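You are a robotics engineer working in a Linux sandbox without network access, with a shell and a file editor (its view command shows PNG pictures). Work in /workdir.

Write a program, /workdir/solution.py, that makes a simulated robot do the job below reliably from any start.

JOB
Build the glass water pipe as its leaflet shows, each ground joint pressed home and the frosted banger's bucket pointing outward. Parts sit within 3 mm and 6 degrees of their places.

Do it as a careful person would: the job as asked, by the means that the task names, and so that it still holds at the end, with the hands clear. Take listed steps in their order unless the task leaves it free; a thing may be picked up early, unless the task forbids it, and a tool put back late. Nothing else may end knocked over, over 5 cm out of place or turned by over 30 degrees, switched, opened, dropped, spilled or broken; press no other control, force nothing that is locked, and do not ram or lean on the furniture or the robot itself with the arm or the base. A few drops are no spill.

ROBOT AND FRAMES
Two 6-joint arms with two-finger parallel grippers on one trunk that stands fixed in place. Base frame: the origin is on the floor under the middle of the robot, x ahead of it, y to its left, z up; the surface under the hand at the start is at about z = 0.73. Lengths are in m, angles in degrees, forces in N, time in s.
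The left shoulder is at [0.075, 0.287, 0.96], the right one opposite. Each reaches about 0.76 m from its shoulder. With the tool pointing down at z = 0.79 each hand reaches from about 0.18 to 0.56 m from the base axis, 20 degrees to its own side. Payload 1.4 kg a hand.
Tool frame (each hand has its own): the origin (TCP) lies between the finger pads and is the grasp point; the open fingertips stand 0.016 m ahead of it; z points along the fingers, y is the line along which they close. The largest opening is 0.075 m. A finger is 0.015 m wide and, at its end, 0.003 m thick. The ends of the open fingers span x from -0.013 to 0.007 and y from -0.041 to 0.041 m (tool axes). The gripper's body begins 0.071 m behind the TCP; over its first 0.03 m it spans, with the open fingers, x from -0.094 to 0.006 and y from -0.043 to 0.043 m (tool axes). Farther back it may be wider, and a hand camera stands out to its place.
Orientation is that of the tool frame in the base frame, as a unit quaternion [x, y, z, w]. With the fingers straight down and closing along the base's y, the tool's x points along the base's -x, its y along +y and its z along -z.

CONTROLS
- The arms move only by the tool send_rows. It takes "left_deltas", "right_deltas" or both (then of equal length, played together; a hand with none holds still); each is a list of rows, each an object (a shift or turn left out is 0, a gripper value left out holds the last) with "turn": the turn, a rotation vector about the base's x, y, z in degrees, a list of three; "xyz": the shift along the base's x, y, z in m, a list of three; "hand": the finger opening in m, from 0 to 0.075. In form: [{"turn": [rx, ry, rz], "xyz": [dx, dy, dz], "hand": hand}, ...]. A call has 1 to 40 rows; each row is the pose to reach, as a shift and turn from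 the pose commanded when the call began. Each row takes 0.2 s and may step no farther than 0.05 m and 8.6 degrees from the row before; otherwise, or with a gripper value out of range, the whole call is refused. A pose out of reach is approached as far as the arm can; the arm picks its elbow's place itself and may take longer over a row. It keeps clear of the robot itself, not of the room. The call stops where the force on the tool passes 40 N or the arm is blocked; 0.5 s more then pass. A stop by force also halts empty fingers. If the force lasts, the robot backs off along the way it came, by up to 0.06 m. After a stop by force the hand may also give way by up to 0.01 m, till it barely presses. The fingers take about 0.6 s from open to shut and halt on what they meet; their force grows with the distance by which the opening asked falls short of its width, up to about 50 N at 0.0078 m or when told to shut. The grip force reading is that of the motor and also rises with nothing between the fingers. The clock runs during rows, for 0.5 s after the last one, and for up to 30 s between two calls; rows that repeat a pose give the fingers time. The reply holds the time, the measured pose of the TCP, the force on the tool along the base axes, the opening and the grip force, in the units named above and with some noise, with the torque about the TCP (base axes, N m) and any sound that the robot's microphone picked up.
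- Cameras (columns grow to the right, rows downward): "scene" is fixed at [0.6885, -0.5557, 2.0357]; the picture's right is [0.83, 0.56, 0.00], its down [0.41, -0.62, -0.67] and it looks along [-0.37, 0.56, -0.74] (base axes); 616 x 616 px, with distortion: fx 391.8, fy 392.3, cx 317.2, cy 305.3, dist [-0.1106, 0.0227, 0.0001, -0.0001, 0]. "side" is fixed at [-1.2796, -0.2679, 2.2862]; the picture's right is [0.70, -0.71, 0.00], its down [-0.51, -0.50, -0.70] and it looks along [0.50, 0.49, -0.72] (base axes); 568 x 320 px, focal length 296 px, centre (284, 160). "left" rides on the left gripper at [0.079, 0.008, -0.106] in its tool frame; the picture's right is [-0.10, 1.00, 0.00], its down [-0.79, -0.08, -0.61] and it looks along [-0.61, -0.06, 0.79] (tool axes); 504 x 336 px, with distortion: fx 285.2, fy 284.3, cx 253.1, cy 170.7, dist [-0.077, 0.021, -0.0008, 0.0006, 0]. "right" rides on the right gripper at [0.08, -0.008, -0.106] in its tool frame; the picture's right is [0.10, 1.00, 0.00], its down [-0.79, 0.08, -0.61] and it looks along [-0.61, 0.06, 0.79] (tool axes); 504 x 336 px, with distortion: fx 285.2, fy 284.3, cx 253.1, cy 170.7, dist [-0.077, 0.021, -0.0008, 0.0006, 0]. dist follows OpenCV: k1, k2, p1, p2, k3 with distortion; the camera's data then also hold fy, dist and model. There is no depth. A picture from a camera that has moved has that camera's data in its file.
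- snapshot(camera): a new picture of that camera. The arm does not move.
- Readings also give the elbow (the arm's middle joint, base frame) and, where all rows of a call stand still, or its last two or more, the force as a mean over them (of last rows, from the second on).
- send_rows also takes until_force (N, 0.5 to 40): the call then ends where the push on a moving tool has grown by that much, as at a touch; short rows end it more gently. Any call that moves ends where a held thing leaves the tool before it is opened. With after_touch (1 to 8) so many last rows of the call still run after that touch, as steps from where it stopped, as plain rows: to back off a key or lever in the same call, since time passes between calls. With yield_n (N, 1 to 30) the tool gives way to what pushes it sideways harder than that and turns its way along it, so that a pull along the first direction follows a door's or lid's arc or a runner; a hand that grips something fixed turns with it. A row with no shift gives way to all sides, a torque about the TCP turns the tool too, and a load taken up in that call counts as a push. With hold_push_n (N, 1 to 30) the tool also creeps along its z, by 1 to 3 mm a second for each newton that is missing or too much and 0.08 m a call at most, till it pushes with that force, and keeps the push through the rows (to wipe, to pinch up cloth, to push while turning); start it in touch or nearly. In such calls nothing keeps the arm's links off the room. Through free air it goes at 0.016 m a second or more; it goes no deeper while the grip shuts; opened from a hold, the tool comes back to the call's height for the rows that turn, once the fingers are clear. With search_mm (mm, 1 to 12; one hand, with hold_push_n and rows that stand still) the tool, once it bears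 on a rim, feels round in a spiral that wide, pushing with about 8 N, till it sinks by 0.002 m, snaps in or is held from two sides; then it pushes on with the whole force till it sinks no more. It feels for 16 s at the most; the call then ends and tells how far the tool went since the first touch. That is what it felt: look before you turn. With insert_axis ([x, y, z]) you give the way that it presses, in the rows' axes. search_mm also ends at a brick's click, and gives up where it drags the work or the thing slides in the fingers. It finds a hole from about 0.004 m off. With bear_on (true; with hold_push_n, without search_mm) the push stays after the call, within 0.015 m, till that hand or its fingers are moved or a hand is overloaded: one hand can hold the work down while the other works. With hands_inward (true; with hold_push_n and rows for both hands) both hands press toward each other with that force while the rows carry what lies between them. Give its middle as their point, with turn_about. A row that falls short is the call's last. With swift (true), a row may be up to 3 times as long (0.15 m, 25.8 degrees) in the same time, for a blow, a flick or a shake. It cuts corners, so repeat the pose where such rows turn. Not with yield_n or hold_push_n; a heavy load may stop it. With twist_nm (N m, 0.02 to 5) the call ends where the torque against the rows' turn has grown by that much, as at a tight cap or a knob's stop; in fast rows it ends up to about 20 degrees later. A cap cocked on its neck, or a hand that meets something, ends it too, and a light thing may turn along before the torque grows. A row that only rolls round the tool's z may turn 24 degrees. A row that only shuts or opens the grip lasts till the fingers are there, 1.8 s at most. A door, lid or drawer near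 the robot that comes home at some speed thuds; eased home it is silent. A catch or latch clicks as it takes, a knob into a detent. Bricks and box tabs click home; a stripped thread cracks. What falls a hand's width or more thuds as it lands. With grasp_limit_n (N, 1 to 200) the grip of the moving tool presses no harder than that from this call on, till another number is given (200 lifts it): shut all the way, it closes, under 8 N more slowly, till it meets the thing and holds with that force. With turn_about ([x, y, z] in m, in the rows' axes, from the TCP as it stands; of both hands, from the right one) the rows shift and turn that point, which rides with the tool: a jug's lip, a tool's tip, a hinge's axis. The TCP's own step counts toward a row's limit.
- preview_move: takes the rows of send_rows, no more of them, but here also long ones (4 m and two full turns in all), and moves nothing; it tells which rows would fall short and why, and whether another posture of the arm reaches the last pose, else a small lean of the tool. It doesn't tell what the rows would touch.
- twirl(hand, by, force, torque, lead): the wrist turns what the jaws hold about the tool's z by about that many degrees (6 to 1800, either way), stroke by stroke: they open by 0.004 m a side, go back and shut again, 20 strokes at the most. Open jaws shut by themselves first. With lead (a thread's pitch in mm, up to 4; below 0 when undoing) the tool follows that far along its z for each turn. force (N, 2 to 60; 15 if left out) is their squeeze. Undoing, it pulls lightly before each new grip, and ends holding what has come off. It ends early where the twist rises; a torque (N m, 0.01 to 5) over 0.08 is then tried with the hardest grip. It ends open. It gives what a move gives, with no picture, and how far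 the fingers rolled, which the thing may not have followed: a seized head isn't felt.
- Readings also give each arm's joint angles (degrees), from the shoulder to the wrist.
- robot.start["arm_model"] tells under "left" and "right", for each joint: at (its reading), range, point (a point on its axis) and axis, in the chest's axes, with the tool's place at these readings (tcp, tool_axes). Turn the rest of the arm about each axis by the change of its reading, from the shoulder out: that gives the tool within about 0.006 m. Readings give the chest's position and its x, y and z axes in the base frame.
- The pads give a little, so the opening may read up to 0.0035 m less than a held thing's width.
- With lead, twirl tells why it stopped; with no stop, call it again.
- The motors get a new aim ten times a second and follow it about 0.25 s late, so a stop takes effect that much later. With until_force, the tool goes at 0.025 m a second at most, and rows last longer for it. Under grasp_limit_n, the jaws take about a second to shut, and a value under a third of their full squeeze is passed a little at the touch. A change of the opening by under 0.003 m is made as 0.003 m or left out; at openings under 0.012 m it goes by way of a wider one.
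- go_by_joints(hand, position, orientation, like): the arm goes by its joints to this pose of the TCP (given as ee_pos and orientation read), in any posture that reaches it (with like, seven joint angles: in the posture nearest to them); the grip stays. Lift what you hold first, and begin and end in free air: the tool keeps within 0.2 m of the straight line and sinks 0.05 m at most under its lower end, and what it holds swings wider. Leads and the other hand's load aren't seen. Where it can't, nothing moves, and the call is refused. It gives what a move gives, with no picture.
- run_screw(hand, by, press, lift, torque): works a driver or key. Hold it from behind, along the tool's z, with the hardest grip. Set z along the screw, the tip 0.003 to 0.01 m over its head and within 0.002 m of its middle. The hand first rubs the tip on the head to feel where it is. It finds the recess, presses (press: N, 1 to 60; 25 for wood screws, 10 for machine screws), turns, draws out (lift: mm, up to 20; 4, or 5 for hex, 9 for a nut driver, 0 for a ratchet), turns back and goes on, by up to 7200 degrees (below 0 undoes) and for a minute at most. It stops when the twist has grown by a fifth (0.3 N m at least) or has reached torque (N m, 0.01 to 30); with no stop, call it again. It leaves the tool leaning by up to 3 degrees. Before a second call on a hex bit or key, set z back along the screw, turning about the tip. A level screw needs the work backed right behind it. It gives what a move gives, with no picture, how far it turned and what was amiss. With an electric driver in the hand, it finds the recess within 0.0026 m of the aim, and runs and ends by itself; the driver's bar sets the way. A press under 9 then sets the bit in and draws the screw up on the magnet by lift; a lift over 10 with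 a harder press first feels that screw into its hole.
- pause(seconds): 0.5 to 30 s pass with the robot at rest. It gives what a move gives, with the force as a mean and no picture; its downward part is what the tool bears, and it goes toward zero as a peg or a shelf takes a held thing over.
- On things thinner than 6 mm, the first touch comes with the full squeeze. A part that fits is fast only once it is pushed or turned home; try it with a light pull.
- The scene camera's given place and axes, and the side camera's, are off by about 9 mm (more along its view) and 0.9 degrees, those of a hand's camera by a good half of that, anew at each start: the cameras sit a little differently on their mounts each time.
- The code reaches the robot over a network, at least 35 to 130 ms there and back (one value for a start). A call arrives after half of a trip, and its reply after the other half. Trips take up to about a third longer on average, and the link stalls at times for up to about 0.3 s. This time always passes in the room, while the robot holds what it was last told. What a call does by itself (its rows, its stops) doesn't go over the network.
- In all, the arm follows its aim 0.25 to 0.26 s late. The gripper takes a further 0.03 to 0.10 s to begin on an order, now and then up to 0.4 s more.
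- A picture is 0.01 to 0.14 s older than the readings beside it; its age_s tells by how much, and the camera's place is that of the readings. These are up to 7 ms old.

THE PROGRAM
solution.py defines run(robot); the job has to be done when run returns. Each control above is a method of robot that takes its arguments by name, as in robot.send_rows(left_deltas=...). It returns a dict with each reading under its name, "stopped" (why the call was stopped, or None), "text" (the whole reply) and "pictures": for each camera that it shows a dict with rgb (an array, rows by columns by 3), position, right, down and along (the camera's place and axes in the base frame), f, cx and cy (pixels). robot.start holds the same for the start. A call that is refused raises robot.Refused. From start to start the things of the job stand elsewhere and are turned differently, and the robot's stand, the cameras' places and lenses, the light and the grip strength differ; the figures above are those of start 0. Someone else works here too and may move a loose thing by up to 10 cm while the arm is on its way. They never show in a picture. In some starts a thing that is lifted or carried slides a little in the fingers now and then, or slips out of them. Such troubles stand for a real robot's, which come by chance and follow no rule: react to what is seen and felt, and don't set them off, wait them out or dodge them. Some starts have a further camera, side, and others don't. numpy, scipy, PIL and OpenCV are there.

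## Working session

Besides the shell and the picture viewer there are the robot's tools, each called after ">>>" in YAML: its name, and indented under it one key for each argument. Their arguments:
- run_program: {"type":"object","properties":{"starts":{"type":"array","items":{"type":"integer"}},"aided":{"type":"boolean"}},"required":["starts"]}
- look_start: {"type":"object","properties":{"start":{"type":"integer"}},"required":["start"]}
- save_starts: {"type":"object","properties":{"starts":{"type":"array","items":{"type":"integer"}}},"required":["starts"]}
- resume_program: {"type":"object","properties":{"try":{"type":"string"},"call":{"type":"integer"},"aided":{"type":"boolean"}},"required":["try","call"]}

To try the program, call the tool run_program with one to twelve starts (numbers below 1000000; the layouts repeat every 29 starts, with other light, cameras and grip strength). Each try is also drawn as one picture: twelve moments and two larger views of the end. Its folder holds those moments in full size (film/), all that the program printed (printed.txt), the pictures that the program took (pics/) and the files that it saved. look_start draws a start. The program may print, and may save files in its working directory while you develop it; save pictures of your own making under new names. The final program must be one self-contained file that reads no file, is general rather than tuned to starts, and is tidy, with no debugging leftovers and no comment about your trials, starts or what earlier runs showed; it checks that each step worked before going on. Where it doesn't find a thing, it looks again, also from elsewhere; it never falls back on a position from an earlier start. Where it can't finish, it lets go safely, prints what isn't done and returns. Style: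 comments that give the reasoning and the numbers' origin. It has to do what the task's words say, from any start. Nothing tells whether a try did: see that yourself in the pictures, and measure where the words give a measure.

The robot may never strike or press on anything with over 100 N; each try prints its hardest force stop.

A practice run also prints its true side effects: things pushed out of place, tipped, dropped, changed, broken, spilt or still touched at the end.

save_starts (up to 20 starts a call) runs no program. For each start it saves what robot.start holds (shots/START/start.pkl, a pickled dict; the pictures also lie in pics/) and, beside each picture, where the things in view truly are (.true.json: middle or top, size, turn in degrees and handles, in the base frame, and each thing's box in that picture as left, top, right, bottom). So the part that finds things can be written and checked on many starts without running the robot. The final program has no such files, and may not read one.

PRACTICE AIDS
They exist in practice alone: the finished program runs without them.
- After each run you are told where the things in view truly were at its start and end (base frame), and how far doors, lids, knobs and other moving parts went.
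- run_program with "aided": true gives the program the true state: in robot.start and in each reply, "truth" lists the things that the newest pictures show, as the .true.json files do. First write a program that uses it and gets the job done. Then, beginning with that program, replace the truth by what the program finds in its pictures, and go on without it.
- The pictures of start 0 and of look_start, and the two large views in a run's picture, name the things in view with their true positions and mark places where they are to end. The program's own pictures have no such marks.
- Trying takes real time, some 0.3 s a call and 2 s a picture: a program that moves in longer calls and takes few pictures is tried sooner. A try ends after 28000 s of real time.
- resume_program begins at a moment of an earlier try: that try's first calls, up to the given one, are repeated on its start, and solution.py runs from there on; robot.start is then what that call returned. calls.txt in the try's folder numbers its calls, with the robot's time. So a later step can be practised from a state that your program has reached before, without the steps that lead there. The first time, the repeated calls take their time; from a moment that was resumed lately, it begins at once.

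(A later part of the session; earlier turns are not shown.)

View /tmp/a.png

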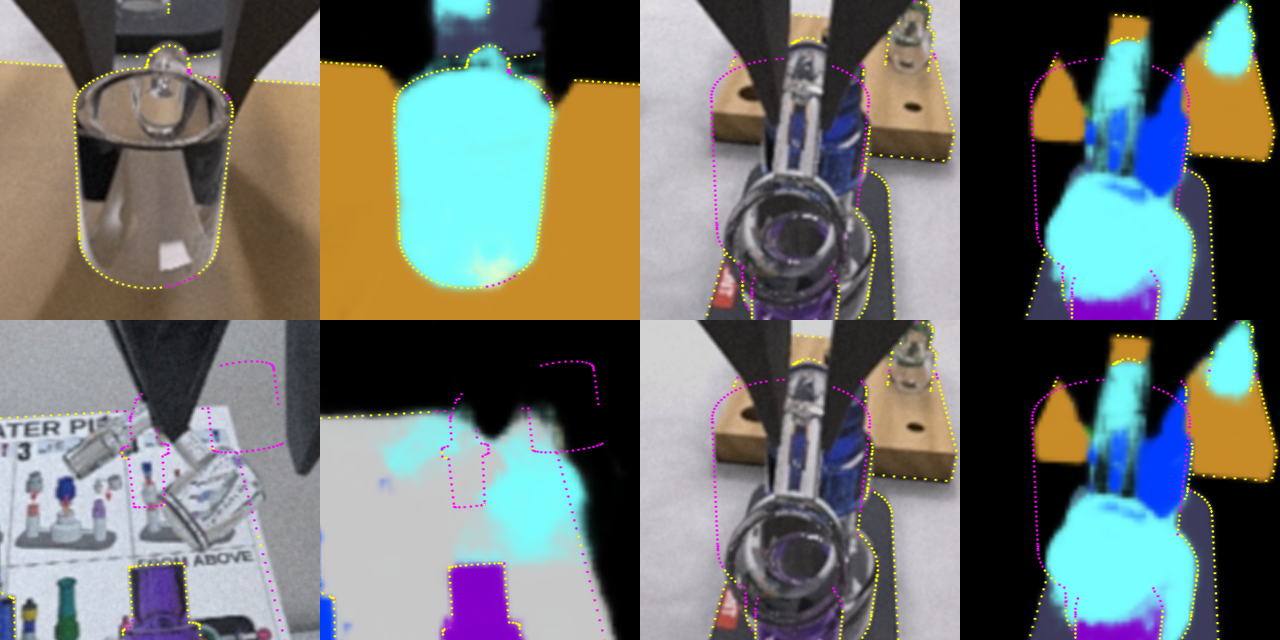

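```bash
cd /workdir; export OMP_NUM_THREADS=1 OPENBLAS_NUM_THREADS=1; grep -H "look.*inhand" runs/02[01]_*/log.txt | awk '{for(i=1;i<=NF;i++) if($i=="ag" && $(i+1)<0.5) print}' | grep -v 1465 | sed 's/runs\///;s/log.txt//' | cut -c1-170; python3 calls.py 021_start1478 17 26 | cut -c1-250; python3 t_why.py 021_start1478 1 23 24 25 26; awk '$1>=40 && $1<=130' runs/021_start1478/log.txt | grep -A14 "= first" | cut -c1-200
```

```text
020_start1161/: 413  692.5     look l 0.2s ag 0.42 err/long downstem[0.2 0.2 -0.7] tilt true 1 est 1.3 left [-2.0 2.0 45.1] pag 0.81 inhand [-7.5 0.0 1.2]
020_start1161/: 418  703.8     look r 0.2s ag 0.28 err/long downstem[0.9 -0.7 -0.5] tilt true 1 est 1.0 left [-2.6 2.9 44.2] pag 0.00 inhand [-7.7 0.1 0.4]
020_start1161/: 420  705.8     look r 0.2s ag 0.27 err/long downstem[0.9 -0.6 -0.4] tilt true 1 est 1.0 left [-2.5 2.8 44.1] pag 0.00 inhand [-7.7 0.1 0.4]
020_start1161/: 422  710.2     look r 0.2s ag 0.31 err/long downstem[-0.2 -0.1 -0.9] tilt true 1 est 2.0 left [-2.9 3.0 44.2] pag 0.77 inhand [-8.0 0.0 0.6]
020_start1161/: 426  716.2     look l 0.2s ag 0.49 err/long downstem[-0.7 -0.1 -1.3] tilt true 3 est 0.7 left [0.0 -2.6 43.7] pag 0.89 inhand [-8.2 -0.1 2.6]
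020_start1161/: 429  719.8     look l+r 0.4s ag 0.43 err/long downstem[-0.9 2.2 -1.7] tilt true 3 est 2.6 left [1.3 -6.4 44.0] pag 0.91 inhand [-9.3 -1.2 4.4]
020_start1161/: 434  724.0     look l+r 0.4s ag 0.27 err/long downstem[-1.1 2.8 -1.5] tilt true 0 est 0.2 left [2.2 1.3 29.8] pag 0.87 inhand [-9.4 -1.1 4.2]
020_start1161/: 439  728.0     look l+r 0.4s ag 0.35 err/long downstem[-1.2 3.5 -1.3] tilt true 1 est 0.3 left [-0.8 0.7 30.3] pag 0.84 inhand [-9.2 -1.1 4.3]
020_start1161/: 446  735.7     look l+r 0.4s ag 0.13 err/long downstem[-1.1 2.9 -1.4] tilt true 1 est 0.5 left [1.5 -1.9 10.7] pag 0.89 inhand [-9.2 -1.1 4.3]
020_start1165/: 209  345.7     look l+r 0.4s ag 0.47 err/base[-1.0 -0.2 0.8] tilt true 1 est 0.8 left [2.3 -0.9 1.2] pag 0.87 inhand [9.6 -0.1 24.1]
020_start1165/: 439  720.0     look r 0.1s ag 0.41 err/long downstem[-0.2 -0.0 -0.4] tilt true 1 est 2.4 left [3.6 3.2 45.7] pag 0.77 inhand [16.2 -0.2 33.1]
020_start1165/: 441  724.8     look r 0.2s ag 0.48 err/long downstem[0.3 0.2 -2.2] tilt true 1 est 2.6 left [3.1 2.8 47.5] pag 0.56 inhand [15.6 -0.2 31.3]
020_start1165/: 515  859.1     look r 0.2s ag 0.39 err/reclaim catcher[-0.5 1.3 0.2 -0.5] tilt true 1 est 0.8 left [-2.1 -0.9 37.5] pag 0.40 inhand [-0.1 -4.3 23.1]
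020_start1165/: 519  863.4     look r 0.2s ag 0.49 err/reclaim catcher[-0.6 0.2 -0.2 -0.4] tilt true 1 est 0.7 left [-1.9 -0.0 37.8] pag 0.58 inhand [0.4 -4.3 22.4]
020_start1165/: 521  865.3     look r 0.2s ag 0.46 err/reclaim catcher[-0.5 0.1 0.3 -0.4] tilt true 1 est 0.6 left [-1.9 0.2 37.7] pag 0.50 inhand [0.6 -4.3 22.6]
020_start1166/: 192  301.4     look r 0.2s ag 0.15 err/long downstem[-0.7 0.1 -0.5] tilt true 2 est 0.8 left [-2.6 -2.6 42.9] pag 0.81 inhand [3.0 -0.3 6.6]
020_start1166/: 194  303.3     look r 0.2s ag 0.13 err/long downstem[-0.6 0.1 -0.4] tilt true 2 est 0.8 left [-2.7 -2.5 42.8] pag 0.68 inhand [3.0 -0.3 6.6]
020_start1166/: 196  305.5     look r 0.2s ag 0.41 err/long downstem[0.4 0.2 -0.7] tilt true 2 est 0.7 left [-3.6 -2.6 43.1] pag 0.59 inhand [3.2 -0.3 5.9]
020_start1166/: 198  307.4     look r 0.2s ag 0.12 err/long downstem[0.3 0.3 -0.6] tilt true 2 est 0.8 left [-3.5 -2.7 43.0] pag 0.70 inhand [3.2 -0.3 5.9]
020_start1166/: 334  530.5     look l 0.2s ag 0.40 err/reclaim catcher[-2.1 1.1 -0.1 0.0] tilt true 1 est 0.6 left [-1.9 -1.9 42.1] pag 0.58 inhand [13.2 -0.2 18.6]
020_start1166/: 336  532.2     look l 0.2s ag 0.47 err/reclaim catcher[-1.9 1.9 -0.3 0.0] tilt true 1 est 0.5 left [-2.2 -1.7 42.4] pag 0.68 inhand [13.1 -0.2 18.5]
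020_start1166/: 777 1180.1     look l 0.1s ag 0.49 err[1.4 -0.7 0.6 -1.1] tilt true 52 est 53.3 inhand [1.0 -0.1 9.2]
020_start1174/: 237  381.2     look l 0.2s ag 0.20 err/reclaim catcher[0.6 -0.7 1.5 -0.3] tilt true 2 est 0.7 left [1.4 -2.0 45.6] pag 0.78 inhand [15.0 0.6 16.5]
020_start1174/: 333  532.3     look r 0.2s ag 0.10 err/long downstem[-0.1 0.4 -0.6] tilt true 0 est 0.1 left [1.1 0.6 46.3] pag 0.76 inhand [-3.3 -0.1 -7.3]
020_start1174/: 335  536.7     look r 0.2s ag 0.23 err/long downstem[-0.1 0.2 -0.6] tilt true 0 est 0.3 left [1.1 0.9 45.6] pag 0.00 inhand [-3.3 -0.1 -7.3]
020_start1174/: 337  539.8     look r 0.2s ag 0.10 err/long downstem[-0.0 0.2 -0.8] tilt true 0 est 0.3 left [1.0 0.8 45.5] pag 0.17 inhand [-3.3 -0.1 -7.3]
020_start1174/: 339  544.8     look r 0.2s ag 0.00 err/long downstem[-1.0 0.1 -0.7] tilt true 0 est 0.3 left [1.0 1.0 45.4] pag 0.76 inhand [-3.3 -0.1 -7.3]
020_start1174/: 341  548.4     look r 0.2s ag 0.45 err/long downstem[-1.3 0.5 -1.0] tilt true 0 est 0.4 left [1.2 0.7 45.7] pag 0.82 inhand [-3.8 -0.1 -7.6]
020_start1174/: 351  559.7     look l+r 0.5s ag 0.44 err/long downstem[-1.3 1.0 0.1] tilt true 0 est 0.1 left [-0.7 -0.1 25.9] pag 0.91 inhand [-3.3 -0.2 -7.1]
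020_start1176/: 256  385.0     look l 0.2s ag 0.35 err/reclaim catcher[0.2 -3.0 0.1 0.2] tilt true 1 est 1.3 left [0.5 0.8 43.5] pag 0.78 inhand [13.2 -0.2 12.4]
020_start1176/: 258  386.6     look l 0.2s ag 0.23 err/reclaim catcher[0.2 -3.1 0.2 0.2] tilt true 1 est 1.3 left [0.4 0.9 43.4] pag 0.65 inhand [13.2 -0.2 12.4]
020_start1176/: 260  388.3     look l 0.2s ag 0.49 err/reclaim catcher[0.4 -1.3 -0.2 0.2] tilt true 1 est 1.2 left [0.3 -0.0 43.7] pag 0.84 inhand [13.7 -0.2 11.7]
020_start1176/: 264  391.7     look l 0.2s ag 0.22 err/reclaim catcher[0.4 -0.0 -0.9 -0.0] tilt true 0 est 1.6 left [-0.9 -3.1 41.7] pag 0.85 inhand [14.9 -0.3 10.5]
020_start1176/: 308  453.1     look r 0.2s ag 0.39 err/long downstem[0.9 -0.6 -1.3] tilt true 1 est 0.6 left [-1.9 -3.0 39.0] pag 0.72 inhand [9.7 0.6 32.6]
020_start1176/: 798 1108.3     look l+r 0.3s ag 0.21 err/green chamber[-4.5 -1.5 -0.3] tilt true 2 est 3.0 left [7.6 4.0 3.2] pag 0.79 inhand [34.8 -0.5 28.3]
020_start1177/: 196  273.4     look l 0.2s ag 0.23 err/reclaim catcher[0.6 4.7 1.1 -0.3] tilt true 2 est 2.4 left [0.0 -4.4 46.0] pag 0.76 inhand [16.5 0.1 11.9]
020_start1177/: 200  287.5     look l 0.2s ag 0.47 err/reclaim catcher[-0.6 -1.3 0.1 0.6] tilt true 2 est 2.0 left [-0.1 1.6 46.0] pag 0.00 inhand [10.6 -0.4 13.1]
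020_start1188/: 362  581.8     look l 0.2s ag 0.42 err/reclaim catcher[-0.1 -1.4 0.3 -0.9] tilt true 1 est 1.8 left [0.1 1.8 47.8] pag 0.00 inhand [14.3 0.2 12.7]
020_start1188/: 368  594.0     look l 0.2s ag 0.40 err/reclaim catcher[0.5 -0.8 0.6 -0.8] tilt true 1 est 1.1 left [-0.6 0.9 47.2] pag 0.84 inhand [14.6 0.2 12.2]
020_start1188/: 375  599.6     look l+r 0.5s ag 0.48 err/reclaim catcher[-1.4 -2.2 0.3 -0.4] tilt true 2 est 1.1 left [1.5 1.2 41.5] pag 0.88 inhand [13.7 0.4 12.7]
020_start1188/: 461  709.0     look r 0.2s ag 0.37 err/long downstem[-1.1 0.3 -0.6] tilt true 0 est 0.6 left [1.3 -1.6 46.3] pag 0.67 inhand [15.6 -0.1 33.7]
020_start1188/: 465  712.7     look r 0.2s ag 0.46 err/long downstem[-0.9 0.2 -0.3] tilt true 0 est 0.5 left [1.0 -1.5 46.0] pag 0.77 inhand [15.9 -0.1 33.7]
020_start1188/: 848 1217.5     look l+r 0.3s ag 0.31 err/green chamber[-4.5 -1.4 -0.6] tilt true 2 est 3.6 left [9.2 4.1 2.5] pag 0.84 inhand [36.9 0.1 27.7]
021_start1451/: 688 1055.1     look l+r 0.3s ag 0.34 err/green chamber[-4.6 -4.9 -0.6] tilt true 4 est 3.8 left [8.9 8.0 2.6] pag 0.79 inhand [39.5 0.9 26.1]
021_start1455/: 255  443.3     look r 0.2s ag 0.49 err/reclaim catcher[-3.1 0.3 0.3 0.3 9.3] tilt true 11 est 0.4 left [2.5 -2.9 42.0] pag 0.75 inhand [17.0 0.8 20.1]
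021_start1457/: 109  163.6     look l 0.2s ag 0.35 err[2.3 0.3 -2.2 -3.4] tilt true 80 est 83.9 inhand [-30.7 -0.3 18.9]
021_start1457/: 111  165.0     look l 0.1s ag 0.27 err[2.1 0.5 -2.4 -3.5] tilt true 80 est 84.1 inhand [-30.7 -0.3 18.9]
021_start1461/:  33   49.9     look l+r 0.3s ag 0.43 err/base[0.4 1.0 -0.9] tilt true 1 est 0.4 left [0.5 0.1 35.6] pag 0.96 inhand [1.0 -0.2 26.2]
021_start1461/: 214  302.5     look r 0.3s ag 0.35 err/reclaim catcher[-0.1 4.6 -8.2 -1.4 17.4] tilt true 21 est 1.1 left [1.0 1.2 46.8] pag 0.05 inhand [13.6 -0.7 14.7]
021_start1461/: 217  307.0     look l+r 0.4s ag 0.32 err/reclaim catcher[-0.0 4.8 -8.1 -0.4 17.2] tilt true 21 est 1.3 left [1.0 1.0 46.6] pag 0.65 inhand [13.8 -0.8 14.6
021_start1461/: 388  542.8     look l 0.1s ag 0.43 err[-1.5 1.3 -4.0 1.3] tilt true 84 est 82.5 inhand [-16.6 0.2 12.6]
021_start1473/: 619  862.9     look r 0.2s ag 0.28 err/green chamber[2.6 2.6 -15.9] tilt true 0 est 1.3 left [-1.7 -2.1 35.1] pag 0.10 inhand [27.8 0.0 37.6]
021_start1476/: 494  693.9     look r 0.2s ag 0.00 err[-0.1 1.2 -0.3 -0.3] tilt true 50 est 50.3 inhand [26.7 -0.2 15.1]
021_start1476/: 496  697.4     look r 0.2s ag 0.00 err[-0.1 1.2 -0.5 -0.3] tilt true 50 est 50.3 inhand [26.7 -0.2 15.0]
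021_start1476/: 730 1019.0     look l+r 0.4s ag 0.20 err/green chamber[-4.6 2.4 -0.7] tilt true 4 est 3.4 left [10.3 -4.6 2.6] pag 0.70 inhand [35.7 -0.6 27.0]
021_start1478/: 668  994.2     look l+r 0.4s ag 0.25 err/green chamber[-5.1 -3.8 -0.7] tilt true 4 est 4.3 left [10.0 7.2 2.7] pag 0.70 inhand [33.1 0.4 26.0]
17 l 5 last [0. 0. 0.] [0. 0. 0.] from [392. 146. 834.] got [392.  146.3 835.1] q [ 31.1  29.5   0.  101.   55.8 117.5 110.1] 
18 l 28 last [-28.2  21.6 -44.5] [-47.6 -82.4 127.6] from [392. 146. 834.] got [365.9 168.4 788.6] q [ 49.   40.3   0.  119.4  27.5 133.  -75.5] 
20 l 1 last [ 3.9  2.8 -6. ] [-0.1 -0.3 -0. ] from [364. 167. 790.] got [368.9 168.9 783.4] q [ 48.6  41.    0.  119.8  25.2 133.3 -76.6] 
21 l 1 last [ 1.4  2.3 -0.9] [0.  0.  0.4] from [368. 170. 784.] got [369.1 171.5 782. ] q [ 48.3  41.1   0.  120.4  24.3 133.3 -77.1] 
22 l 5 last [ 17.6  21.4 -29. ] [ 0.2 -0.   0.6] from [369. 172. 783.] got [385.  188.6 759.7] q [ 44.1  44.9   0.  121.1  16.5 133.5 -82.7] 
24 l 1 last [ 2.3  6.2 -6.9] [ 0.1 -0.6  0.6] from [387. 194. 754.] got [386.1 189.1 759.4] q [ 43.9  45.    0.  121.1  16.2 133.6 -83.2] 
25 l 1 last [-2.3 -6.2  6.9] [-0.1  0.6 -0.6] from [389. 200. 747.] got [385.8 188.2 759.8] q [ 44.   44.9   0.  121.1  16.5 133.5 -83.1] 
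26 l 24 last [-97.5 243.2 270.4] [-74.5 -37.3 107.4] from [387. 194. 754.] got [ 287.9  436.5 1023.8] q [-33.  -13.5   0.  107.2  63.5  79.1 -30.1] 
021_start1478 23 snapshot [0.39  0.197 0.752] op 30 {'all': 8.1, 'no other arm': 8.1, 'without first diffuser': 11.8}
021_start1478 24 send_rows [0.389 0.195 0.752] op 30 {'all': 8.0, 'no other arm': 8.0, 'without first diffuser': 11.6}
021_start1478 25 send_rows [0.39  0.196 0.752] op 30 {'all': 7.7, 'no other arm': 7.7, 'without first diffuser': 11.4}
021_start1478 26 send_rows [0.389 0.195 0.752] op 30 {'all': 7.8, 'no other arm': 7.8, 'without first diffuser': 11.8}
```

```bash
cd /workdir; for s in 1451 1476 1478; do grep -A60 "= straight" runs/021_start$s/log.txt | grep -v "confirm.*True" | cut -c1-175; done; grep -h -A1 "= straight" runs/021_*/log.txt | grep plan
```

```text
 650 1000.7 ===== straight mouthpiece on right rack
 650 1000.7   plan 0.6s right seat merit 3.61 grip [0.0 -0.0 97.0] w 40+18 tilt 0->0 pick yaw 5 pitch 54 put yaw 44 pitch 55
 650 1000.7   take straight mouthpiece
 653 1006.7     look r 0.1s ag 0.76 err/right rack[0.1 -0.1 -0.0] tilt true 0 est 0.4
 656 1009.5     look r 0.1s ag 0.79 err/right rack[0.1 0.0 -0.0] tilt true 0 est 0.4
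 660 1014.6       play r 5 F [0.7 0.1 0.6] op 39.9 
 661 1016.3   present straight mouthpiece
 661 1016.3       route right -0.1
 664 1024.0     look r 0.2s ag 0.81 err/green chamber[1.2 1.2 -0.3] tilt true 1 est 2.4 left [-5.3 -4.8 32.8] pag 0.00 inhand [40.3 0.9 25.5]
 665 1027.4   enter straight mouthpiece
 667 1027.4     look l+r 0.3s ag 0.84 err/green chamber[0.2 0.3 -0.7] tilt true 1 est 1.4 left [-3.5 -3.1 33.2] pag 0.83 inhand [39.3 0.9 26.3]
 672 1030.8     look l+r 0.4s ag 0.85 err/green chamber[0.5 -0.1 -0.7] tilt true 0 est 0.3 left [-0.4 0.2 27.2] pag 0.83 inhand [39.1 0.9 26.5]
 678 1036.1     look l+r 0.4s ag 0.83 err/green chamber[0.2 0.0 -0.5] tilt true 0 est 0.2 left [-0.4 0.1 6.6] pag 0.80 inhand [39.1 0.9 26.4]
 678 1036.1   press_home straight mouthpiece
 681 1041.8       play r 4 F [ 0.3 -0.   3.1] op 39.9 
 682 1043.2       play r 4 F [1.  0.5 3.4] op 39.9 
 683 1044.7       play r 4 F [-0.4 -0.   4. ] op 39.9 
 685 1052.3       play r 13 F [-2.2 -1.8  8.5] op 39.9 
 688 1055.1     look l+r 0.3s ag 0.34 err/green chamber[-4.6 -4.9 -0.6] tilt true 4 est 3.8 left [8.9 8.0 2.6] pag 0.79 inhand [39.5 0.9 26.1]
 692 1059.7     look l+r 0.4s ag 0.87 err/green chamber[-0.3 1.1 -0.3] tilt true 0 est 0.5 left [-0.1 0.2 1.4] pag 0.86
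 693 1063.3   plan 0.9s left seat merit 3.31 grip [0.0 -0.0 95.0] w 40+18 tilt 0->0 pick yaw -25 pitch 34 put yaw -23 pitch 35
 693 1063.3   take straight mouthpiece
 694 1066.7       route left None
 697 1074.8     look l 0.2s ag 0.88 err/green chamber[-0.3 1.0 -0.1] tilt true 0 est 0.6 left [-0.1 0.4 1.3] pag 0.88
 698 1076.0       settle True [-0.6 0.5 -3.6]
 700 1077.7     look l 0.2s ag 0.85 err/green chamber[-0.3 1.0 -0.0] tilt true 0 est 0.6 left [-0.1 0.4 1.2] pag 0.85
 701 1080.7       play l 5 F [-0.4  0.2  0.2] op 39.3 
 701 1080.7   press_home straight mouthpiece
 702 1082.3       play l 5 F [ 2.2 -1.5  4.4] op 39.3 
 703 1085.4       play l 12 F [-2.2  0.8  4.5] op 39.3 
 704 1088.5       play l 12 F [-0.7  0.7  8.6] op 39.3 
 705 1091.4       play l 11 F [-2.3  1.5 12.5] op 39.3 heard: snap
 709 1097.5     look l 0.2s ag 0.90 err/green chamber[-0.3 0.2 0.5] tilt true 0 est 0.5 left [0.0 0.1 -0.3] pag 0.90
 709 1097.5   inspect 
 713 1105.1     look l+r 0.4s ag 0.89 err/green chamber[0.1 0.0 0.2] tilt true 0 est 0.3 left [-0.1 0.2 -0.0] pag 0.90
 715 1113.1 PRINT left [] clock 1113 cpu 121 real 2278 pics 224
 693  970.1 ===== straight mouthpiece on right rack
 693  970.1   plan 0.6s left seat merit 3.62 grip [0.0 -0.0 97.0] w 40+18 tilt 0->0 pick yaw -40 pitch 54 put yaw -24 pitch 55
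 693  970.1   take straight mouthpiece
 695  974.5     look l 0.1s ag 0.85 err/right rack[0.0 0.1 0.0] tilt true 0 est 0.2
 699  978.0     look l 0.1s ag 0.82 err/right rack[0.0 0.0 -0.0] tilt true 0 est 0.2
 703  982.7       play l 5 F [-1.   0.8  0.1] op 39.8 
 704  984.3   present straight mouthpiece
 706  989.1     look l 0.2s ag 0.80 err/green chamber[2.0 -0.8 0.2] tilt true 0 est 1.7 left [-4.4 0.9 36.0] pag 0.00 inhand [37.3 -0.5 26.3]
 707  994.0   enter straight mouthpiece
 709  994.0     look l+r 0.4s ag 0.74 err/green chamber[0.5 0.1 -0.4] tilt true 0 est 0.9 left [-1.0 -0.8 36.5] pag 0.80 inhand [35.6 -0.6 27.2]
 714  997.1     look l+r 0.3s ag 0.78 err/green chamber[0.7 0.7 -0.8] tilt true 0 est 0.1 left [0.5 0.3 28.6] pag 0.80 inhand [35.7 -0.6 27.2]
 721 1003.3     look l+r 0.3s ag 0.72 err/green chamber[0.4 0.5 -0.6] tilt true 0 est 0.1 left [0.7 -0.6 9.5] pag 0.78 inhand [35.7 -0.6 27.1]
 721 1003.3   press_home straight mouthpiece
 723 1006.8       play l 5 F [ 0.8 -0.1  3.1] op 39.8 
 724 1008.4       play l 5 F [-0.8  0.2  3. ] op 39.8 
 725 1010.0       play l 5 F [-1.3  0.5  4.7] op 39.8 
 727 1016.6       play l 11 F [-0.5  0.3 10.4] op 39.8 
 730 1019.0     look l+r 0.4s ag 0.20 err/green chamber[-4.6 2.4 -0.7] tilt true 4 est 3.4 left [10.3 -4.6 2.6] pag 0.70 inhand [35.7 -0.6 27.0]
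 734 1023.5     look l+r 0.4s ag 0.82 err/green chamber[0.4 -0.1 -0.6] tilt true 0 est 0.5 left [0.1 0.0 1.8] pag 0.82
 735 1028.2   plan 0.9s left seat merit 3.37 grip [-0.0 0.0 95.0] w 40+18 tilt 0->0 pick yaw -26 pitch 35 put yaw -25 pitch 35
 735 1028.2   take straight mouthpiece
 737 1031.1     look l 0.2s ag 0.88 err/green chamber[0.4 -0.0 -0.6] tilt true 0 est 0.4 left [0.0 -0.1 1.7] pag 0.88
 741 1034.6     look l 0.2s ag 0.85 err/green chamber[0.4 -0.1 -0.4] tilt true 0 est 0.4 left [0.0 -0.0 1.5] pag 0.83
 742 1037.1       play l 5 F [-0.6  0.4  0.7] op 39.6 
 742 1037.1   press_home straight mouthpiece
 743 1038.7       play l 5 F [ 1.  -0.2  4.7] op 39.6 
 744 1041.7       play l 12 F [-1.2  0.5  5.5] op 39.6 
 745 1044.7       play l 12 F [-1.9  0.4  9. ] op 39.6 
 746 1047.4       play l 11 F [-0.1  0.4 14.1] op 39.6 heard: snap
 750 1053.8     look l 0.2s ag 0.92 err/green chamber[0.1 0.3 0.2] tilt true 0 est 0.2 left [-0.1 -0.1 -0.1] pag 0.89
 750 1053.8   inspect 
 754 1061.9     look l+r 0.5s ag 0.90 err/green chamber[0.3 0.1 0.0] tilt true 0 est 0.2 left [-0.1 0.0 0.2] pag 0.93
 754 1061.9     confirm bowl lid False 0.43
 754 1061.9 ===== bowl lid on round bowl
 754 1061.9   examine bowl lid
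 756 1066.1     look l 0.2s
 756 1066.1   find bowl lid True 0.1s [0.2 0.1 -1.0]
 758 1072.5     look l 0.2s ag 0.44 err/round bowl[1.7 -0.3 -0.3] tilt true 0 est 0.3 left [-0.7 0.1 0.3] pag 0.44
 758 1072.5   inspect 
 762 1079.3     look l+r 0.4s ag 0.51 err/round bowl[2.8 -0.2 0.7] tilt true 0 est 0.3 left [-1.7 -0.0 -0.7] pag 0.71
 764 1087.1 PRINT left [] clock 1087 cpu 124 real 2168 pics 249
 632  943.0 ===== straight mouthpiece on right rack
 632  943.0   plan 0.7s right seat merit 3.61 grip [0.0 -0.0 95.0] w 40+18 tilt 0->0 pick yaw 4 pitch 54 put yaw 42 pitch 54
 632  943.0   take straight mouthpiece
 635  948.9     look r 0.1s ag 0.90 err/right rack[-0.0 0.1 -0.0] tilt true 0 est 0.3
 640  952.9     look r 0.1s ag 0.83 err/right rack[-0.0 0.1 -0.1] tilt true 0 est 0.3
 644  957.5       play r 5 F [0.5 0.3 0.2] op 39.5 
 645  959.1   present straight mouthpiece
 645  959.1       route right 1.2
 648  967.0     look r 0.2s ag 0.78 err/green chamber[0.0 0.2 -0.5] tilt true 2 est 1.2 left [-2.1 -0.4 29.4] pag 0.00 inhand [33.2 0.4 25.7]
 649  970.4   enter straight mouthpiece
 651  970.4     look l+r 0.3s ag 0.84 err/green chamber[-0.1 -0.0 -0.6] tilt true 2 est 1.4 left [-2.0 -0.3 29.4] pag 0.79 inhand [33.1 0.4 25.9]
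 657  975.3     look l+r 0.3s ag 0.79 err/green chamber[-0.3 -0.1 -0.6] tilt true 0 est 0.2 left [0.3 -1.0 8.7] pag 0.79 inhand [33.2 0.4 25.9]
 657  975.3   press_home straight mouthpiece
 659  978.7       play r 5 F [2.1 2.1 2.5] op 39.5 
 660  980.1       play r 4 F [1.6 0.6 3.2] op 39.5 
 661  981.4       play r 4 F [1.2 0.7 3.2] op 39.5 
 662  982.8       play r 4 F [1.2 0.8 3.5] op 39.5 
 663  984.1       play r 4 F [0.6 0.2 4. ] op 39.5 
 665  991.5       play r 13 F [-2.  -1.7  7.6] op 39.4 
 668  994.2     look l+r 0.4s ag 0.25 err/green chamber[-5.1 -3.8 -0.7] tilt true 4 est 4.3 left [10.0 7.2 2.7] pag 0.70 inhand [33.1 0.4 26.0]
 672  998.4     look l+r 0.3s ag 0.88 err/green chamber[-0.2 -0.6 0.1] tilt true 0 est 0.4 left [0.1 -0.1 1.1] pag 0.86
 673 1001.9   plan 0.8s left seat merit 3.37 grip [-0.0 -0.0 95.0] w 40+18 tilt 0->0 pick yaw -32 pitch 34 put yaw -25 pitch 34
 673 1001.9   take straight mouthpiece
 674 1005.3       route left None
 677 1013.4     look l 0.2s ag 0.81 err/green chamber[-0.3 -0.7 0.1] tilt true 0 est 0.4 left [0.1 -0.0 1.0] pag 0.78
 680 1016.1     look l 0.2s ag 0.88 err/green chamber[-0.2 -0.7 0.2] tilt true 0 est 0.4 left [0.1 0.0 0.9] pag 0.88
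 684 1020.8       play l 5 F [ 0.5 -0.2  1.1] op 38.7 
 684 1020.8   press_home straight mouthpiece
 685 1022.1       play l 4 F [ 2.1 -0.7  3.5] op 38.7 
 686 1025.1       play l 12 F [-1.1  0.5  4.2] op 38.7 
 687 1028.0       play l 12 F [-2.2  1.1  7.9] op 38.7 
 688 1031.0       play l 12 F [-2.1  1.2 11.8] op 38.7 heard: snap
 692 1037.3     look l 0.2s ag 0.86 err/green chamber[-0.5 -0.1 0.3] tilt true 0 est 0.5 left [0.1 0.1 -0.1] pag 0.86
 692 1037.3     confirm bowl lid False 0.00
 692 1037.3   inspect 
 696 1044.6     look l+r 0.5s ag 0.85 err/green chamber[-0.2 -0.2 0.1] tilt true 0 est 0.2 left [0.0 0.1 0.1] pag 0.87
 698 1052.4 PRINT left [] clock 1052 cpu 137 real 2059 pics 217
 566  789.5   plan 0.7s right seat merit 4.04 grip [0.0 -0.0 97.0] w 40+18 tilt 0->0 pick yaw 3 pitch 35 put yaw 35 pitch 34
 650 1000.7   plan 0.6s right seat merit 3.61 grip [0.0 -0.0 97.0] w 40+18 tilt 0->0 pick yaw 5 pitch 54 put yaw 44 pitch 55
 613  931.6   plan 0.7s right seat merit 3.61 grip [0.0 -0.0 97.0] w 40+18 tilt 0->0 pick yaw 9 pitch 54 put yaw 48 pitch 55
 625  912.3   plan 0.8s right seat merit 4.04 grip [-0.0 0.0 95.0] w 40+18 tilt 0->0 pick yaw 2 pitch 35 put yaw 39 pitch 35
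 612  851.8   plan 0.8s right seat merit 4.04 grip [0.0 0.0 97.0] w 40+18 tilt 0->0 pick yaw 8 pitch 34 put yaw 38 pitch 34
 577  825.4   plan 0.7s right seat merit 4.22 grip [0.0 -0.0 95.0] w 40+18 tilt 0->0 pick yaw -3 pitch 24 put yaw 39 pitch 24
 719 1022.4   plan 0.6s right seat merit 3.62 grip [0.0 -0.0 97.0] w 40+18 tilt 0->0 pick yaw 6 pitch 54 put yaw 37 pitch 55
 575  834.1   plan 0.7s right seat merit 3.79 grip [0.0 0.0 95.0] w 40+18 tilt 0->0 pick yaw 16 pitch 44 put yaw 42 pitch 44
 605  841.0   plan 0.7s right seat merit 4.04 grip [0.0 -0.0 97.0] w 40+18 tilt 0->0 pick yaw 3 pitch 34 put yaw 36 pitch 34
 693  970.1   plan 0.6s left seat merit 3.62 grip [0.0 -0.0 97.0] w 40+18 tilt 0->0 pick yaw -40 pitch 54 put yaw -24 pitch 55
 632  943.0   plan 0.7s right seat merit 3.61 grip [0.0 -0.0 95.0] w 40+18 tilt 0->0 pick yaw 4 pitch 54 put yaw 42 pitch 54
```

```bash
cd /workdir; cat > pressstat.py <<'E'
import sys,glob,re
for run in sys.argv[1:]:
  for f in sorted(glob.glob('runs/%s_*/log.txt'%run)):
    L=open(f).read().split('\n');plan=''
    for i,l in enumerate(L):
        if 'plan' in l and 'put' in l: plan=l[l.index('put'):]
        m=re.search(r'   press_home (.*)',l)
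        if m and not any(k in m.group(1) for k in('diffuser','liner','cap','lid')):
            j=i+1;F=[];snap=False
            while j<len(L) and 'look' not in L[j]:
                k=re.search(r'F \[\s*(\S+)\s+(\S+)\s+(\S+?)\s*\]',L[j])
                if k: F.append(float(k.group(3)))
                snap|='snap' in L[j];j+=1
            if not snap or int(plan.split()[-1])>40: print(f.split('/')[1],m.group(1),plan,F[-3:],snap,re.search(r'tilt.*?\]',L[j]) and re.search(r'tilt.*?\]',L[j]).group(0))
E
python3 pressstat.py 021
```

```text
021_start1450 reclaim catcher put yaw 45 pitch 54 [4.3, 11.5] False tilt true 1 est 1.4 left [0.9 0.6 1.8]
021_start1451 long downstem put yaw 47 pitch 54 [3.4, 5.6, 10.5] False tilt true 0 est 0.2 left [0.4 0.8 1.2]
021_start1451 small ash catcher put yaw -63 pitch 74 [7.6, 10.0, 12.4] True tilt true 0 est 0.4 left [0.3 0.1 0.8]
021_start1451 round bowl put yaw 51 pitch 55 [3.8] False tilt true 1 est 1.0 left [0.8 0.7 2.2]
021_start1451 straight mouthpiece put yaw 44 pitch 55 [3.4, 4.0, 8.5] False tilt true 4 est 3.8 left [8.9 8.0 2.6]
021_start1455 long downstem put yaw 43 pitch 64 [3.3, 4.9] False tilt true 0 est 0.8 left [1.3 1.6 1.1]
021_start1455 short downstem put yaw -18 pitch 45 [5.5, 10.4] False tilt true 2 est 0.9 left [1.2 -0.7 0.5]
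021_start1455 straight mouthpiece put yaw 48 pitch 55 [2.7, 4.1] False tilt true 1 est 0.2 left [1.8 0.8 1.9]
021_start1457 long downstem put yaw 49 pitch 44 [2.9, 6.4, 11.3] False tilt true 0 est 0.7 left [1.2 1.4 1.1]
021_start1457 short downstem put yaw 39 pitch 55 [3.4, 5.6, 8.5] False tilt true 1 est 1.3 left [1.3 1.2 1.0]
021_start1461 short downstem put yaw 56 pitch 54 [4.5, 9.8] False tilt true 2 est 0.3 left [0.3 0.4 1.3]
021_start1463 blue chamber put yaw 42 pitch 44 [2.6, 5.2] False tilt true 0 est 0.3 left [0.4 -0.2 1.7]
021_start1464 reclaim catcher put yaw -12 pitch 54 [5.0, 7.6, 12.0] True tilt true 0 est 0.3 left [0.1 -0.0 0.5]
021_start1465 reclaim catcher put yaw 30 pitch 65 [4.0, 8.7] False tilt true 1 est 0.3 left [0.3 0.2 1.8]
021_start1465 long downstem put yaw 25 pitch 75 [5.4, 7.4, 12.9] True tilt true 0 est 0.2 left [0.0 0.0 -0.2]
021_start1465 frosted banger put yaw 89 pitch 25 [18.1, 22.1, 24.0] False tilt true 68 est 3.1 left [6.2 -16.8 -3.7]
021_start1465 frosted banger put yaw 14 pitch 75 [5.0, 8.2, 11.8] True tilt true 0 est 0.4 left [-0.0 -0.0 0.1]
021_start1465 straight mouthpiece put yaw 37 pitch 55 [3.1, 4.5, 8.8] False tilt true 2 est 1.5 left [4.1 1.7 2.5]
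021_start1472 short downstem put yaw 46 pitch 44 [3.6, 10.8] False tilt true 0 est 0.3 left [-0.1 0.2 0.4]
021_start1472 straight mouthpiece put yaw 42 pitch 44 [2.8, 4.2, 9.4] True tilt true 0 est 0.3 left [0.1 -0.1 -0.2]
021_start1473 reclaim catcher put yaw -1 pitch 54 [3.9, 14.0] True tilt true 0 est 0.2 left [0.0 -0.1 0.7]
021_start1473 short downstem put yaw 36 pitch 74 [4.3] False tilt true 0 est 2.0 left [2.1 1.7 0.7]
021_start1473 round bowl put yaw -26 pitch 44 [3.9, 11.0] True tilt true 0 est 0.5 left [0.1 -0.0 0.4]
021_start1476 long downstem put yaw 36 pitch 75 [0.9, 3.3, 4.2] False tilt true 1 est 1.4 left [2.0 1.7 1.1]
021_start1476 blue chamber put yaw 50 pitch 45 [2.9, 5.9] False tilt true 0 est 0.1 left [0.3 0.1 1.7]
021_start1476 short downstem put yaw 29 pitch 75 [6.7, 11.2, 12.3] True tilt true 0 est 0.3 left [0.0 -0.0 -0.7]
021_start1476 straight mouthpiece put yaw -24 pitch 55 [3.0, 4.7, 10.4] False tilt true 4 est 3.4 left [10.3 -4.6 2.6]
021_start1478 long downstem put yaw 43 pitch 65 [3.4, 4.1, 8.4] False tilt true 1 est 1.6 left [2.9 2.8 1.3]
021_start1478 straight mouthpiece put yaw 42 pitch 54 [3.5, 4.0, 7.6] False tilt true 4 est 4.3 left [10.0 7.2 2.7]
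```

```bash
cd /workdir; cat t_find.py; cat devtruth.py; python3 - <<'E'
import re
p='src/65_eyes.py';s=open(p).read()
s=s.replace('''    def refute(self, body, views):
''','''    def follow_swing(self, part, views):
        """A part that is held at a thin place can swing between the pads, farther than a fit would follow it."""
        world, arm, pads = self.world, part.parent, frame(5 * MM * UP)
        before, saved = world.agreement(views, part), world.save()
        windows = self.windows(part, views, (part.centre + arm.pose[:3, 3]) / 2)
        swings = pads @ frame(axes=turn(np.outer(np.arange(-90, 91, 6) * DEG, (0, 1, 0)))) @ inverse(pads) @ part.local
        part.local = max(swings, key=lambda local: likeness(windows, arm.pose @ local))
        self.doubt(part, 4)
        self.update(views)
        if world.agreement(views, part) < max(before + 0.15, 0.45):
            world.restore(saved)

    def refute(self, body, views):
''')
open(p,'w').write(s)
E
cat > t_swing.py <<'E'
"""t_swing.py run... : follow_swing on all looks with a held part of low agreement"""
from devload import *
import re
for run in sys.argv[1:]:
  for d in sorted(glob.glob('runs/%s*'%run)):
    ns=[int(l.split()[0]) for l in open(d+'/log.txt') if 'inhand' in l and 'look' in l and float(re.search(r'ag (\S+)',l).group(1))<.6]
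    if not ns: continue
    R=load(d[5:]);rec=R['rec']
    for n in ns[:14]:
        w=World();restore(w,rec[n]['before']);E=Eyes(w,None);es=[e for e in rec[n-2:n] if e['call']=='snapshot']
        w.covariance*=.03
        for b in w.known_bodies(): E.doubt(b,.5)
        views=[view_of(w,e) for e in es];p=next((b for b in w.known_bodies() if isinstance(b.parent,Arm)),None)
        if p is None or p.parent not in [v.arm for v in views]: continue
        t=truth_of(p,[t for e in es for t in e['r'].get('truth') or []]);a0=w.agreement(views,p);L=p.local;t0=time.time()
        if a0>.6: continue
        E.follow_swing(p,views);a1=w.agreement(views,p)
        print(d[5:],n,p.name,len(views),'ag %.2f -> %.2f'%(a0,a1),'pts',len(w.shown(views,p)),'swing %.0f'%(length(between(L,p.local)[1])/DEG),'tilt true',t and t['tilt'],'est %.0f'%(angle_between(p.pose[:3,2],UP)/DEG),t and np.round(truth_misfit(p,t,p.pose)[:3]*1e3,1),'%.1fs'%(time.time()-t0),flush=True)
E
export OMP_NUM_THREADS=1 OPENBLAS_NUM_THREADS=1; python3 t_swing.py 021 019_start1106 020 > /tmp/sw.txt; wc -l /tmp/sw.txt; awk '!/swing 0 / || /banger [12]/' /tmp/sw.txt | cut -c1-150
```

```text
"""t_find.py run part first last... : find with the snapshots first..last"""
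from devload import *
R=load(sys.argv[1]);rec=R['rec'];first=int(sys.argv[3]);ims=[]
for last in map(int,sys.argv[4:]):
    w=World();views=[];T=[]
    for i in range(first-1,last):
        e=rec[i]
        if e['call']!='snapshot': continue
        j=i
        while j<len(rec) and rec[j]['call']=='snapshot': j+=1
        restore(w,rec[j]['before'] if j<len(rec) else R['end']);views+=frozen([view_of(w,e)]);T=(e['r'].get('truth') or [])+T
    p=w.bodies[sys.argv[2]];p.missed=True;w.covariance*=1e-4;E=Eyes(w,None);t0=time.time()
    for least in (.66,.6,.55,.5,.45,.4,.35,.3,.2):
        t0=time.time()
        if E.find(p,views,least): break
    T=[t for e in rec[:last][::-1] for t in e['r'].get('truth') or []];t=truth_of(p,T)
    print(last,len(views),'views least',least,'%.1fs'%(time.time()-t0),'parent',getattr(p.parent,'name',None),'like %.2f ag %.2f'%(likeness(E.windows(p,views,p.centre),p.pose),w.agreement(views,p)),np.round(p.centre,3),t and (np.round(truth_misfit(p,t,p.pose)*1e3,1),t['tilt']))
    for v in sorted(views,key=lambda v:length(p.centre-v.arm.camera[:3,3])+9*(not v.inside(v.project(v.arm.camera,p.centre),20)))[:2]: ims+=[overlay(w,v,S=3,crop=(v.project(v.arm.camera,p.centre),45),seg=g) for g in(0,1)]
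mont(ims,4)
# ---- truth as a measurement (development only)
TRUE_NAME={'base':'pipe base','left rack':'first bamboo rack','right rack':'second bamboo rack','first diffuser':'honeycomb diffuser','second diffuser':'honeycomb diffuser','leaflet':'pipe leaflet'}
TRUE_MIDDLE={'base':(0,0,.0425),'left rack':(0,0,.0145),'right rack':(0,0,.0145),'frosted banger':(0,-.0245,.0275)}
def true_middle(b): return np.array(TRUE_MIDDLE.get(b.name,b.middle))
def truth_of(b,truth):
    ts=[t for t in truth or [] if t['name']==TRUE_NAME.get(b.name,b.name)]
    if ts and 'diffuser' in b.name:
        t=min(ts,key=lambda t:np.linalg.norm(t['centre']-b.centre));return t if np.linalg.norm(t['centre']-b.centre)<.12 else None
    return ts[0] if ts else None
def truth_misfit(b,t,pose):
    m=np.array(t['centre'])-carry(pose,true_middle(b))
    if t['tilt']<=1 and abs(sum(t['foot_top_z'])/2-t['centre'][2])<.0008: m[2]=(m[2]+sum(t['foot_top_z'])-2*carry(pose,true_middle(b))[2])/3
    if not b.round and abs(pose[2,1])<.7: m=np.r_[m,wrapped((t['yaw']+90)*DEG-heading(-pose[:3,1])-np.pi/2)*.06]
    if t['tilt']>4: m=np.r_[m,(t['tilt']*DEG-angle_between(pose[:3,2],UP))*.05]
    return m
def truth_update(w,bodies,truth,sigma=.45*MM,gate=None):
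    for b in bodies:
        t=truth_of(b,truth) if b.known else None
        if t is None: continue
        pose=b.pose;m=truth_misfit(b,t,pose)
        J=np.array([(truth_misfit(b,t,pose@nudge(-e))-truth_misfit(b,t,pose@nudge(e)))/(2*e.max()) for e in np.diag([1e-3]*3+[.005]*3)]).T
        Hm=J@np.linalg.inv(adjoint(pose))@b.sensitivity(w.size)
        S=Hm@w.covariance@Hm.T+np.eye(len(m))*sigma**2;K=w.covariance@Hm.T@np.linalg.inv(S);d=K@m
        w.covariance=w.covariance-K@S@K.T
        for n in w.nodes: n.restore(n.save(),d[n.states])
66 /tmp/sw.txt
021_start1450 248 frosted banger 2 ag 0.54 -> 0.54 pts 145 swing 0 tilt true 2 est 0 [-0.3  2.6  0.4] 0.4s
021_start1451 265 frosted banger 2 ag 0.55 -> 0.55 pts 150 swing 0 tilt true 3 est 0 [0.  1.8 1.1] 0.4s
021_start1451 271 frosted banger 2 ag 0.52 -> 0.52 pts 138 swing 0 tilt true 3 est 0 [-0.3  1.2  1.1] 0.4s
021_start1455 255 frosted banger 1 ag 0.60 -> 0.60 pts 95 swing 0 tilt true 11 est 2 [-2.7  4.6 -1. ] 0.2s
021_start1455 274 frosted banger 2 ag 0.58 -> 0.58 pts 161 swing 0 tilt true 1 est 1 [-0.1  0.4 -0.1] 0.4s
021_start1461 214 frosted banger 1 ag 0.35 -> 0.83 pts 84 swing 24 tilt true 21 est 24 [-0.6  1.2 -4. ] 0.2s
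021_start1465 257 frosted banger 1 ag 0.16 -> 0.55 pts 53 swing 66 tilt true 57 est 66 [-1.5  3.7 -8.8] 0.2s
021_start1465 260 frosted banger 2 ag 0.13 -> 0.13 pts 167 swing 0 tilt true 56 est 0 [ -1.2  20.2 -17. ] 0.4s
021_start1465 265 frosted banger 2 ag 0.07 -> 0.07 pts 159 swing 0 tilt true 56 est 1 [ -0.7  20.2 -17.4] 0.4s
021_start1465 271 frosted banger 2 ag 0.11 -> 0.11 pts 147 swing 0 tilt true 55 est 1 [ -1.1  19.3 -16.6] 0.4s
021_start1465 275 frosted banger 2 ag 0.17 -> 0.17 pts 156 swing 0 tilt true 56 est 1 [ -1.   19.7 -16.3] 0.4s
021_start1465 281 frosted banger 2 ag 0.12 -> 0.12 pts 152 swing 0 tilt true 54 est 2 [ -1.4  18.2 -16.7] 0.4s
021_start1465 285 frosted banger 2 ag 0.11 -> 0.55 pts 147 swing 61 tilt true 54 est 59 [-1.6  1.6 -2.9] 0.4s
021_start1465 290 frosted banger 2 ag 0.07 -> 0.50 pts 141 swing 57 tilt true 56 est 57 [-1.1  2.4 -3.1] 0.4s
021_start1465 296 frosted banger 2 ag 0.03 -> 0.03 pts 145 swing 0 tilt true 51 est 1 [ -0.4  16.5 -15.7] 0.4s
021_start1465 300 frosted banger 2 ag 0.07 -> 0.07 pts 155 swing 0 tilt true 51 est 1 [ -0.7  17.2 -16.3] 0.4s
021_start1465 306 frosted banger 2 ag 0.04 -> 0.04 pts 145 swing 0 tilt true 49 est 1 [ -0.6  16.5 -16.2] 0.4s
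021_start1465 310 frosted banger 2 ag 0.02 -> 0.59 pts 126 swing 50 tilt true 51 est 51 [-1.1  0.6 -1.3] 0.4s
021_start1465 315 frosted banger 2 ag 0.02 -> 0.02 pts 168 swing 0 tilt true 49 est 1 [ -0.6  17.2 -16.8] 0.4s
021_start1465 320 frosted banger 2 ag 0.06 -> 0.06 pts 173 swing 0 tilt true 49 est 0 [ -0.5  17.4 -16.6] 0.4s
021_start1472 236 frosted banger 2 ag 0.54 -> 0.54 pts 150 swing 0 tilt true 3 est 2 [-0.8  1.5  0.7] 0.4s
021_start1472 241 frosted banger 2 ag 0.59 -> 0.59 pts 153 swing 0 tilt true 2 est 0 [-0.2  1.6  0.7] 0.4s
021_start1472 247 frosted banger 2 ag 0.58 -> 0.58 pts 146 swing 0 tilt true 2 est 1 [-0.9  1.4  1.4] 0.4s
019_start1106 180 frosted banger 2 ag 0.49 -> 0.49 pts 185 swing 0 tilt true 0 est 3 [-2.1  2.7  2.1] 0.3s
019_start1106 185 frosted banger 2 ag 0.49 -> 0.49 pts 189 swing 0 tilt true 3 est 0 [-2.6  2.4  2.3] 0.3s
019_start1106 191 frosted banger 2 ag 0.47 -> 0.47 pts 171 swing 0 tilt true 3 est 1 [-2.2  1.9  2.7] 0.3s
019_start1106 195 frosted banger 2 ag 0.41 -> 0.41 pts 185 swing 0 tilt true 3 est 1 [-2.5  2.2  2.4] 0.3s
019_start1106 200 frosted banger 2 ag 0.54 -> 0.54 pts 190 swing 0 tilt true 4 est 1 [-1.9  2.   1.5] 0.3s
019_start1106 206 frosted banger 2 ag 0.41 -> 0.41 pts 171 swing 0 tilt true 3 est 0 [-2.1  1.9  1.6] 0.3s
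019_start1106 210 frosted banger 2 ag 0.44 -> 0.44 pts 187 swing 0 tilt true 3 est 1 [-2.4  1.7  1.3] 0.3s
019_start1106 215 frosted banger 2 ag 0.49 -> 0.49 pts 192 swing 0 tilt true 3 est 0 [-2.4  2.3  1.1] 0.3s
019_start1106 221 frosted banger 2 ag 0.48 -> 0.48 pts 173 swing 0 tilt true 3 est 0 [-2.   1.9  2.1] 0.3s
019_start1106 225 frosted banger 2 ag 0.48 -> 0.48 pts 191 swing 0 tilt true 3 est 0 [-2.4  1.9  1.6] 0.3s
019_start1106 230 frosted banger 2 ag 0.47 -> 0.47 pts 191 swing 0 tilt true 4 est 0 [-1.9  2.1  1.4] 0.3s
019_start1106 236 frosted banger 2 ag 0.51 -> 0.51 pts 174 swing 0 tilt true 4 est 0 [-2.1  2.3  1.4] 0.3s
019_start1106 240 frosted banger 2 ag 0.50 -> 0.50 pts 191 swing 0 tilt true 4 est 0 [-2.2  2.   1.8] 0.3s
019_start1106 245 frosted banger 2 ag 0.53 -> 0.53 pts 193 swing 0 tilt true 4 est 1 [-2.3  1.2  1.8] 0.3s
020_start1161 559 frosted banger 1 ag 0.59 -> 0.59 pts 85 swing 0 tilt true 3 est 2 [ 1.2 -0.  -0.7] 0.1s
020_start1165 529 frosted banger 2 ag 0.57 -> 0.57 pts 187 swing 0 tilt true 0 est 0 [ 0.5  2.3 -0.2] 0.4s
020_start1188 375 frosted banger 2 ag 0.60 -> 0.60 pts 162 swing 0 tilt true 2 est 0 [-0.8 -1.  -0.9] 0.4s
```

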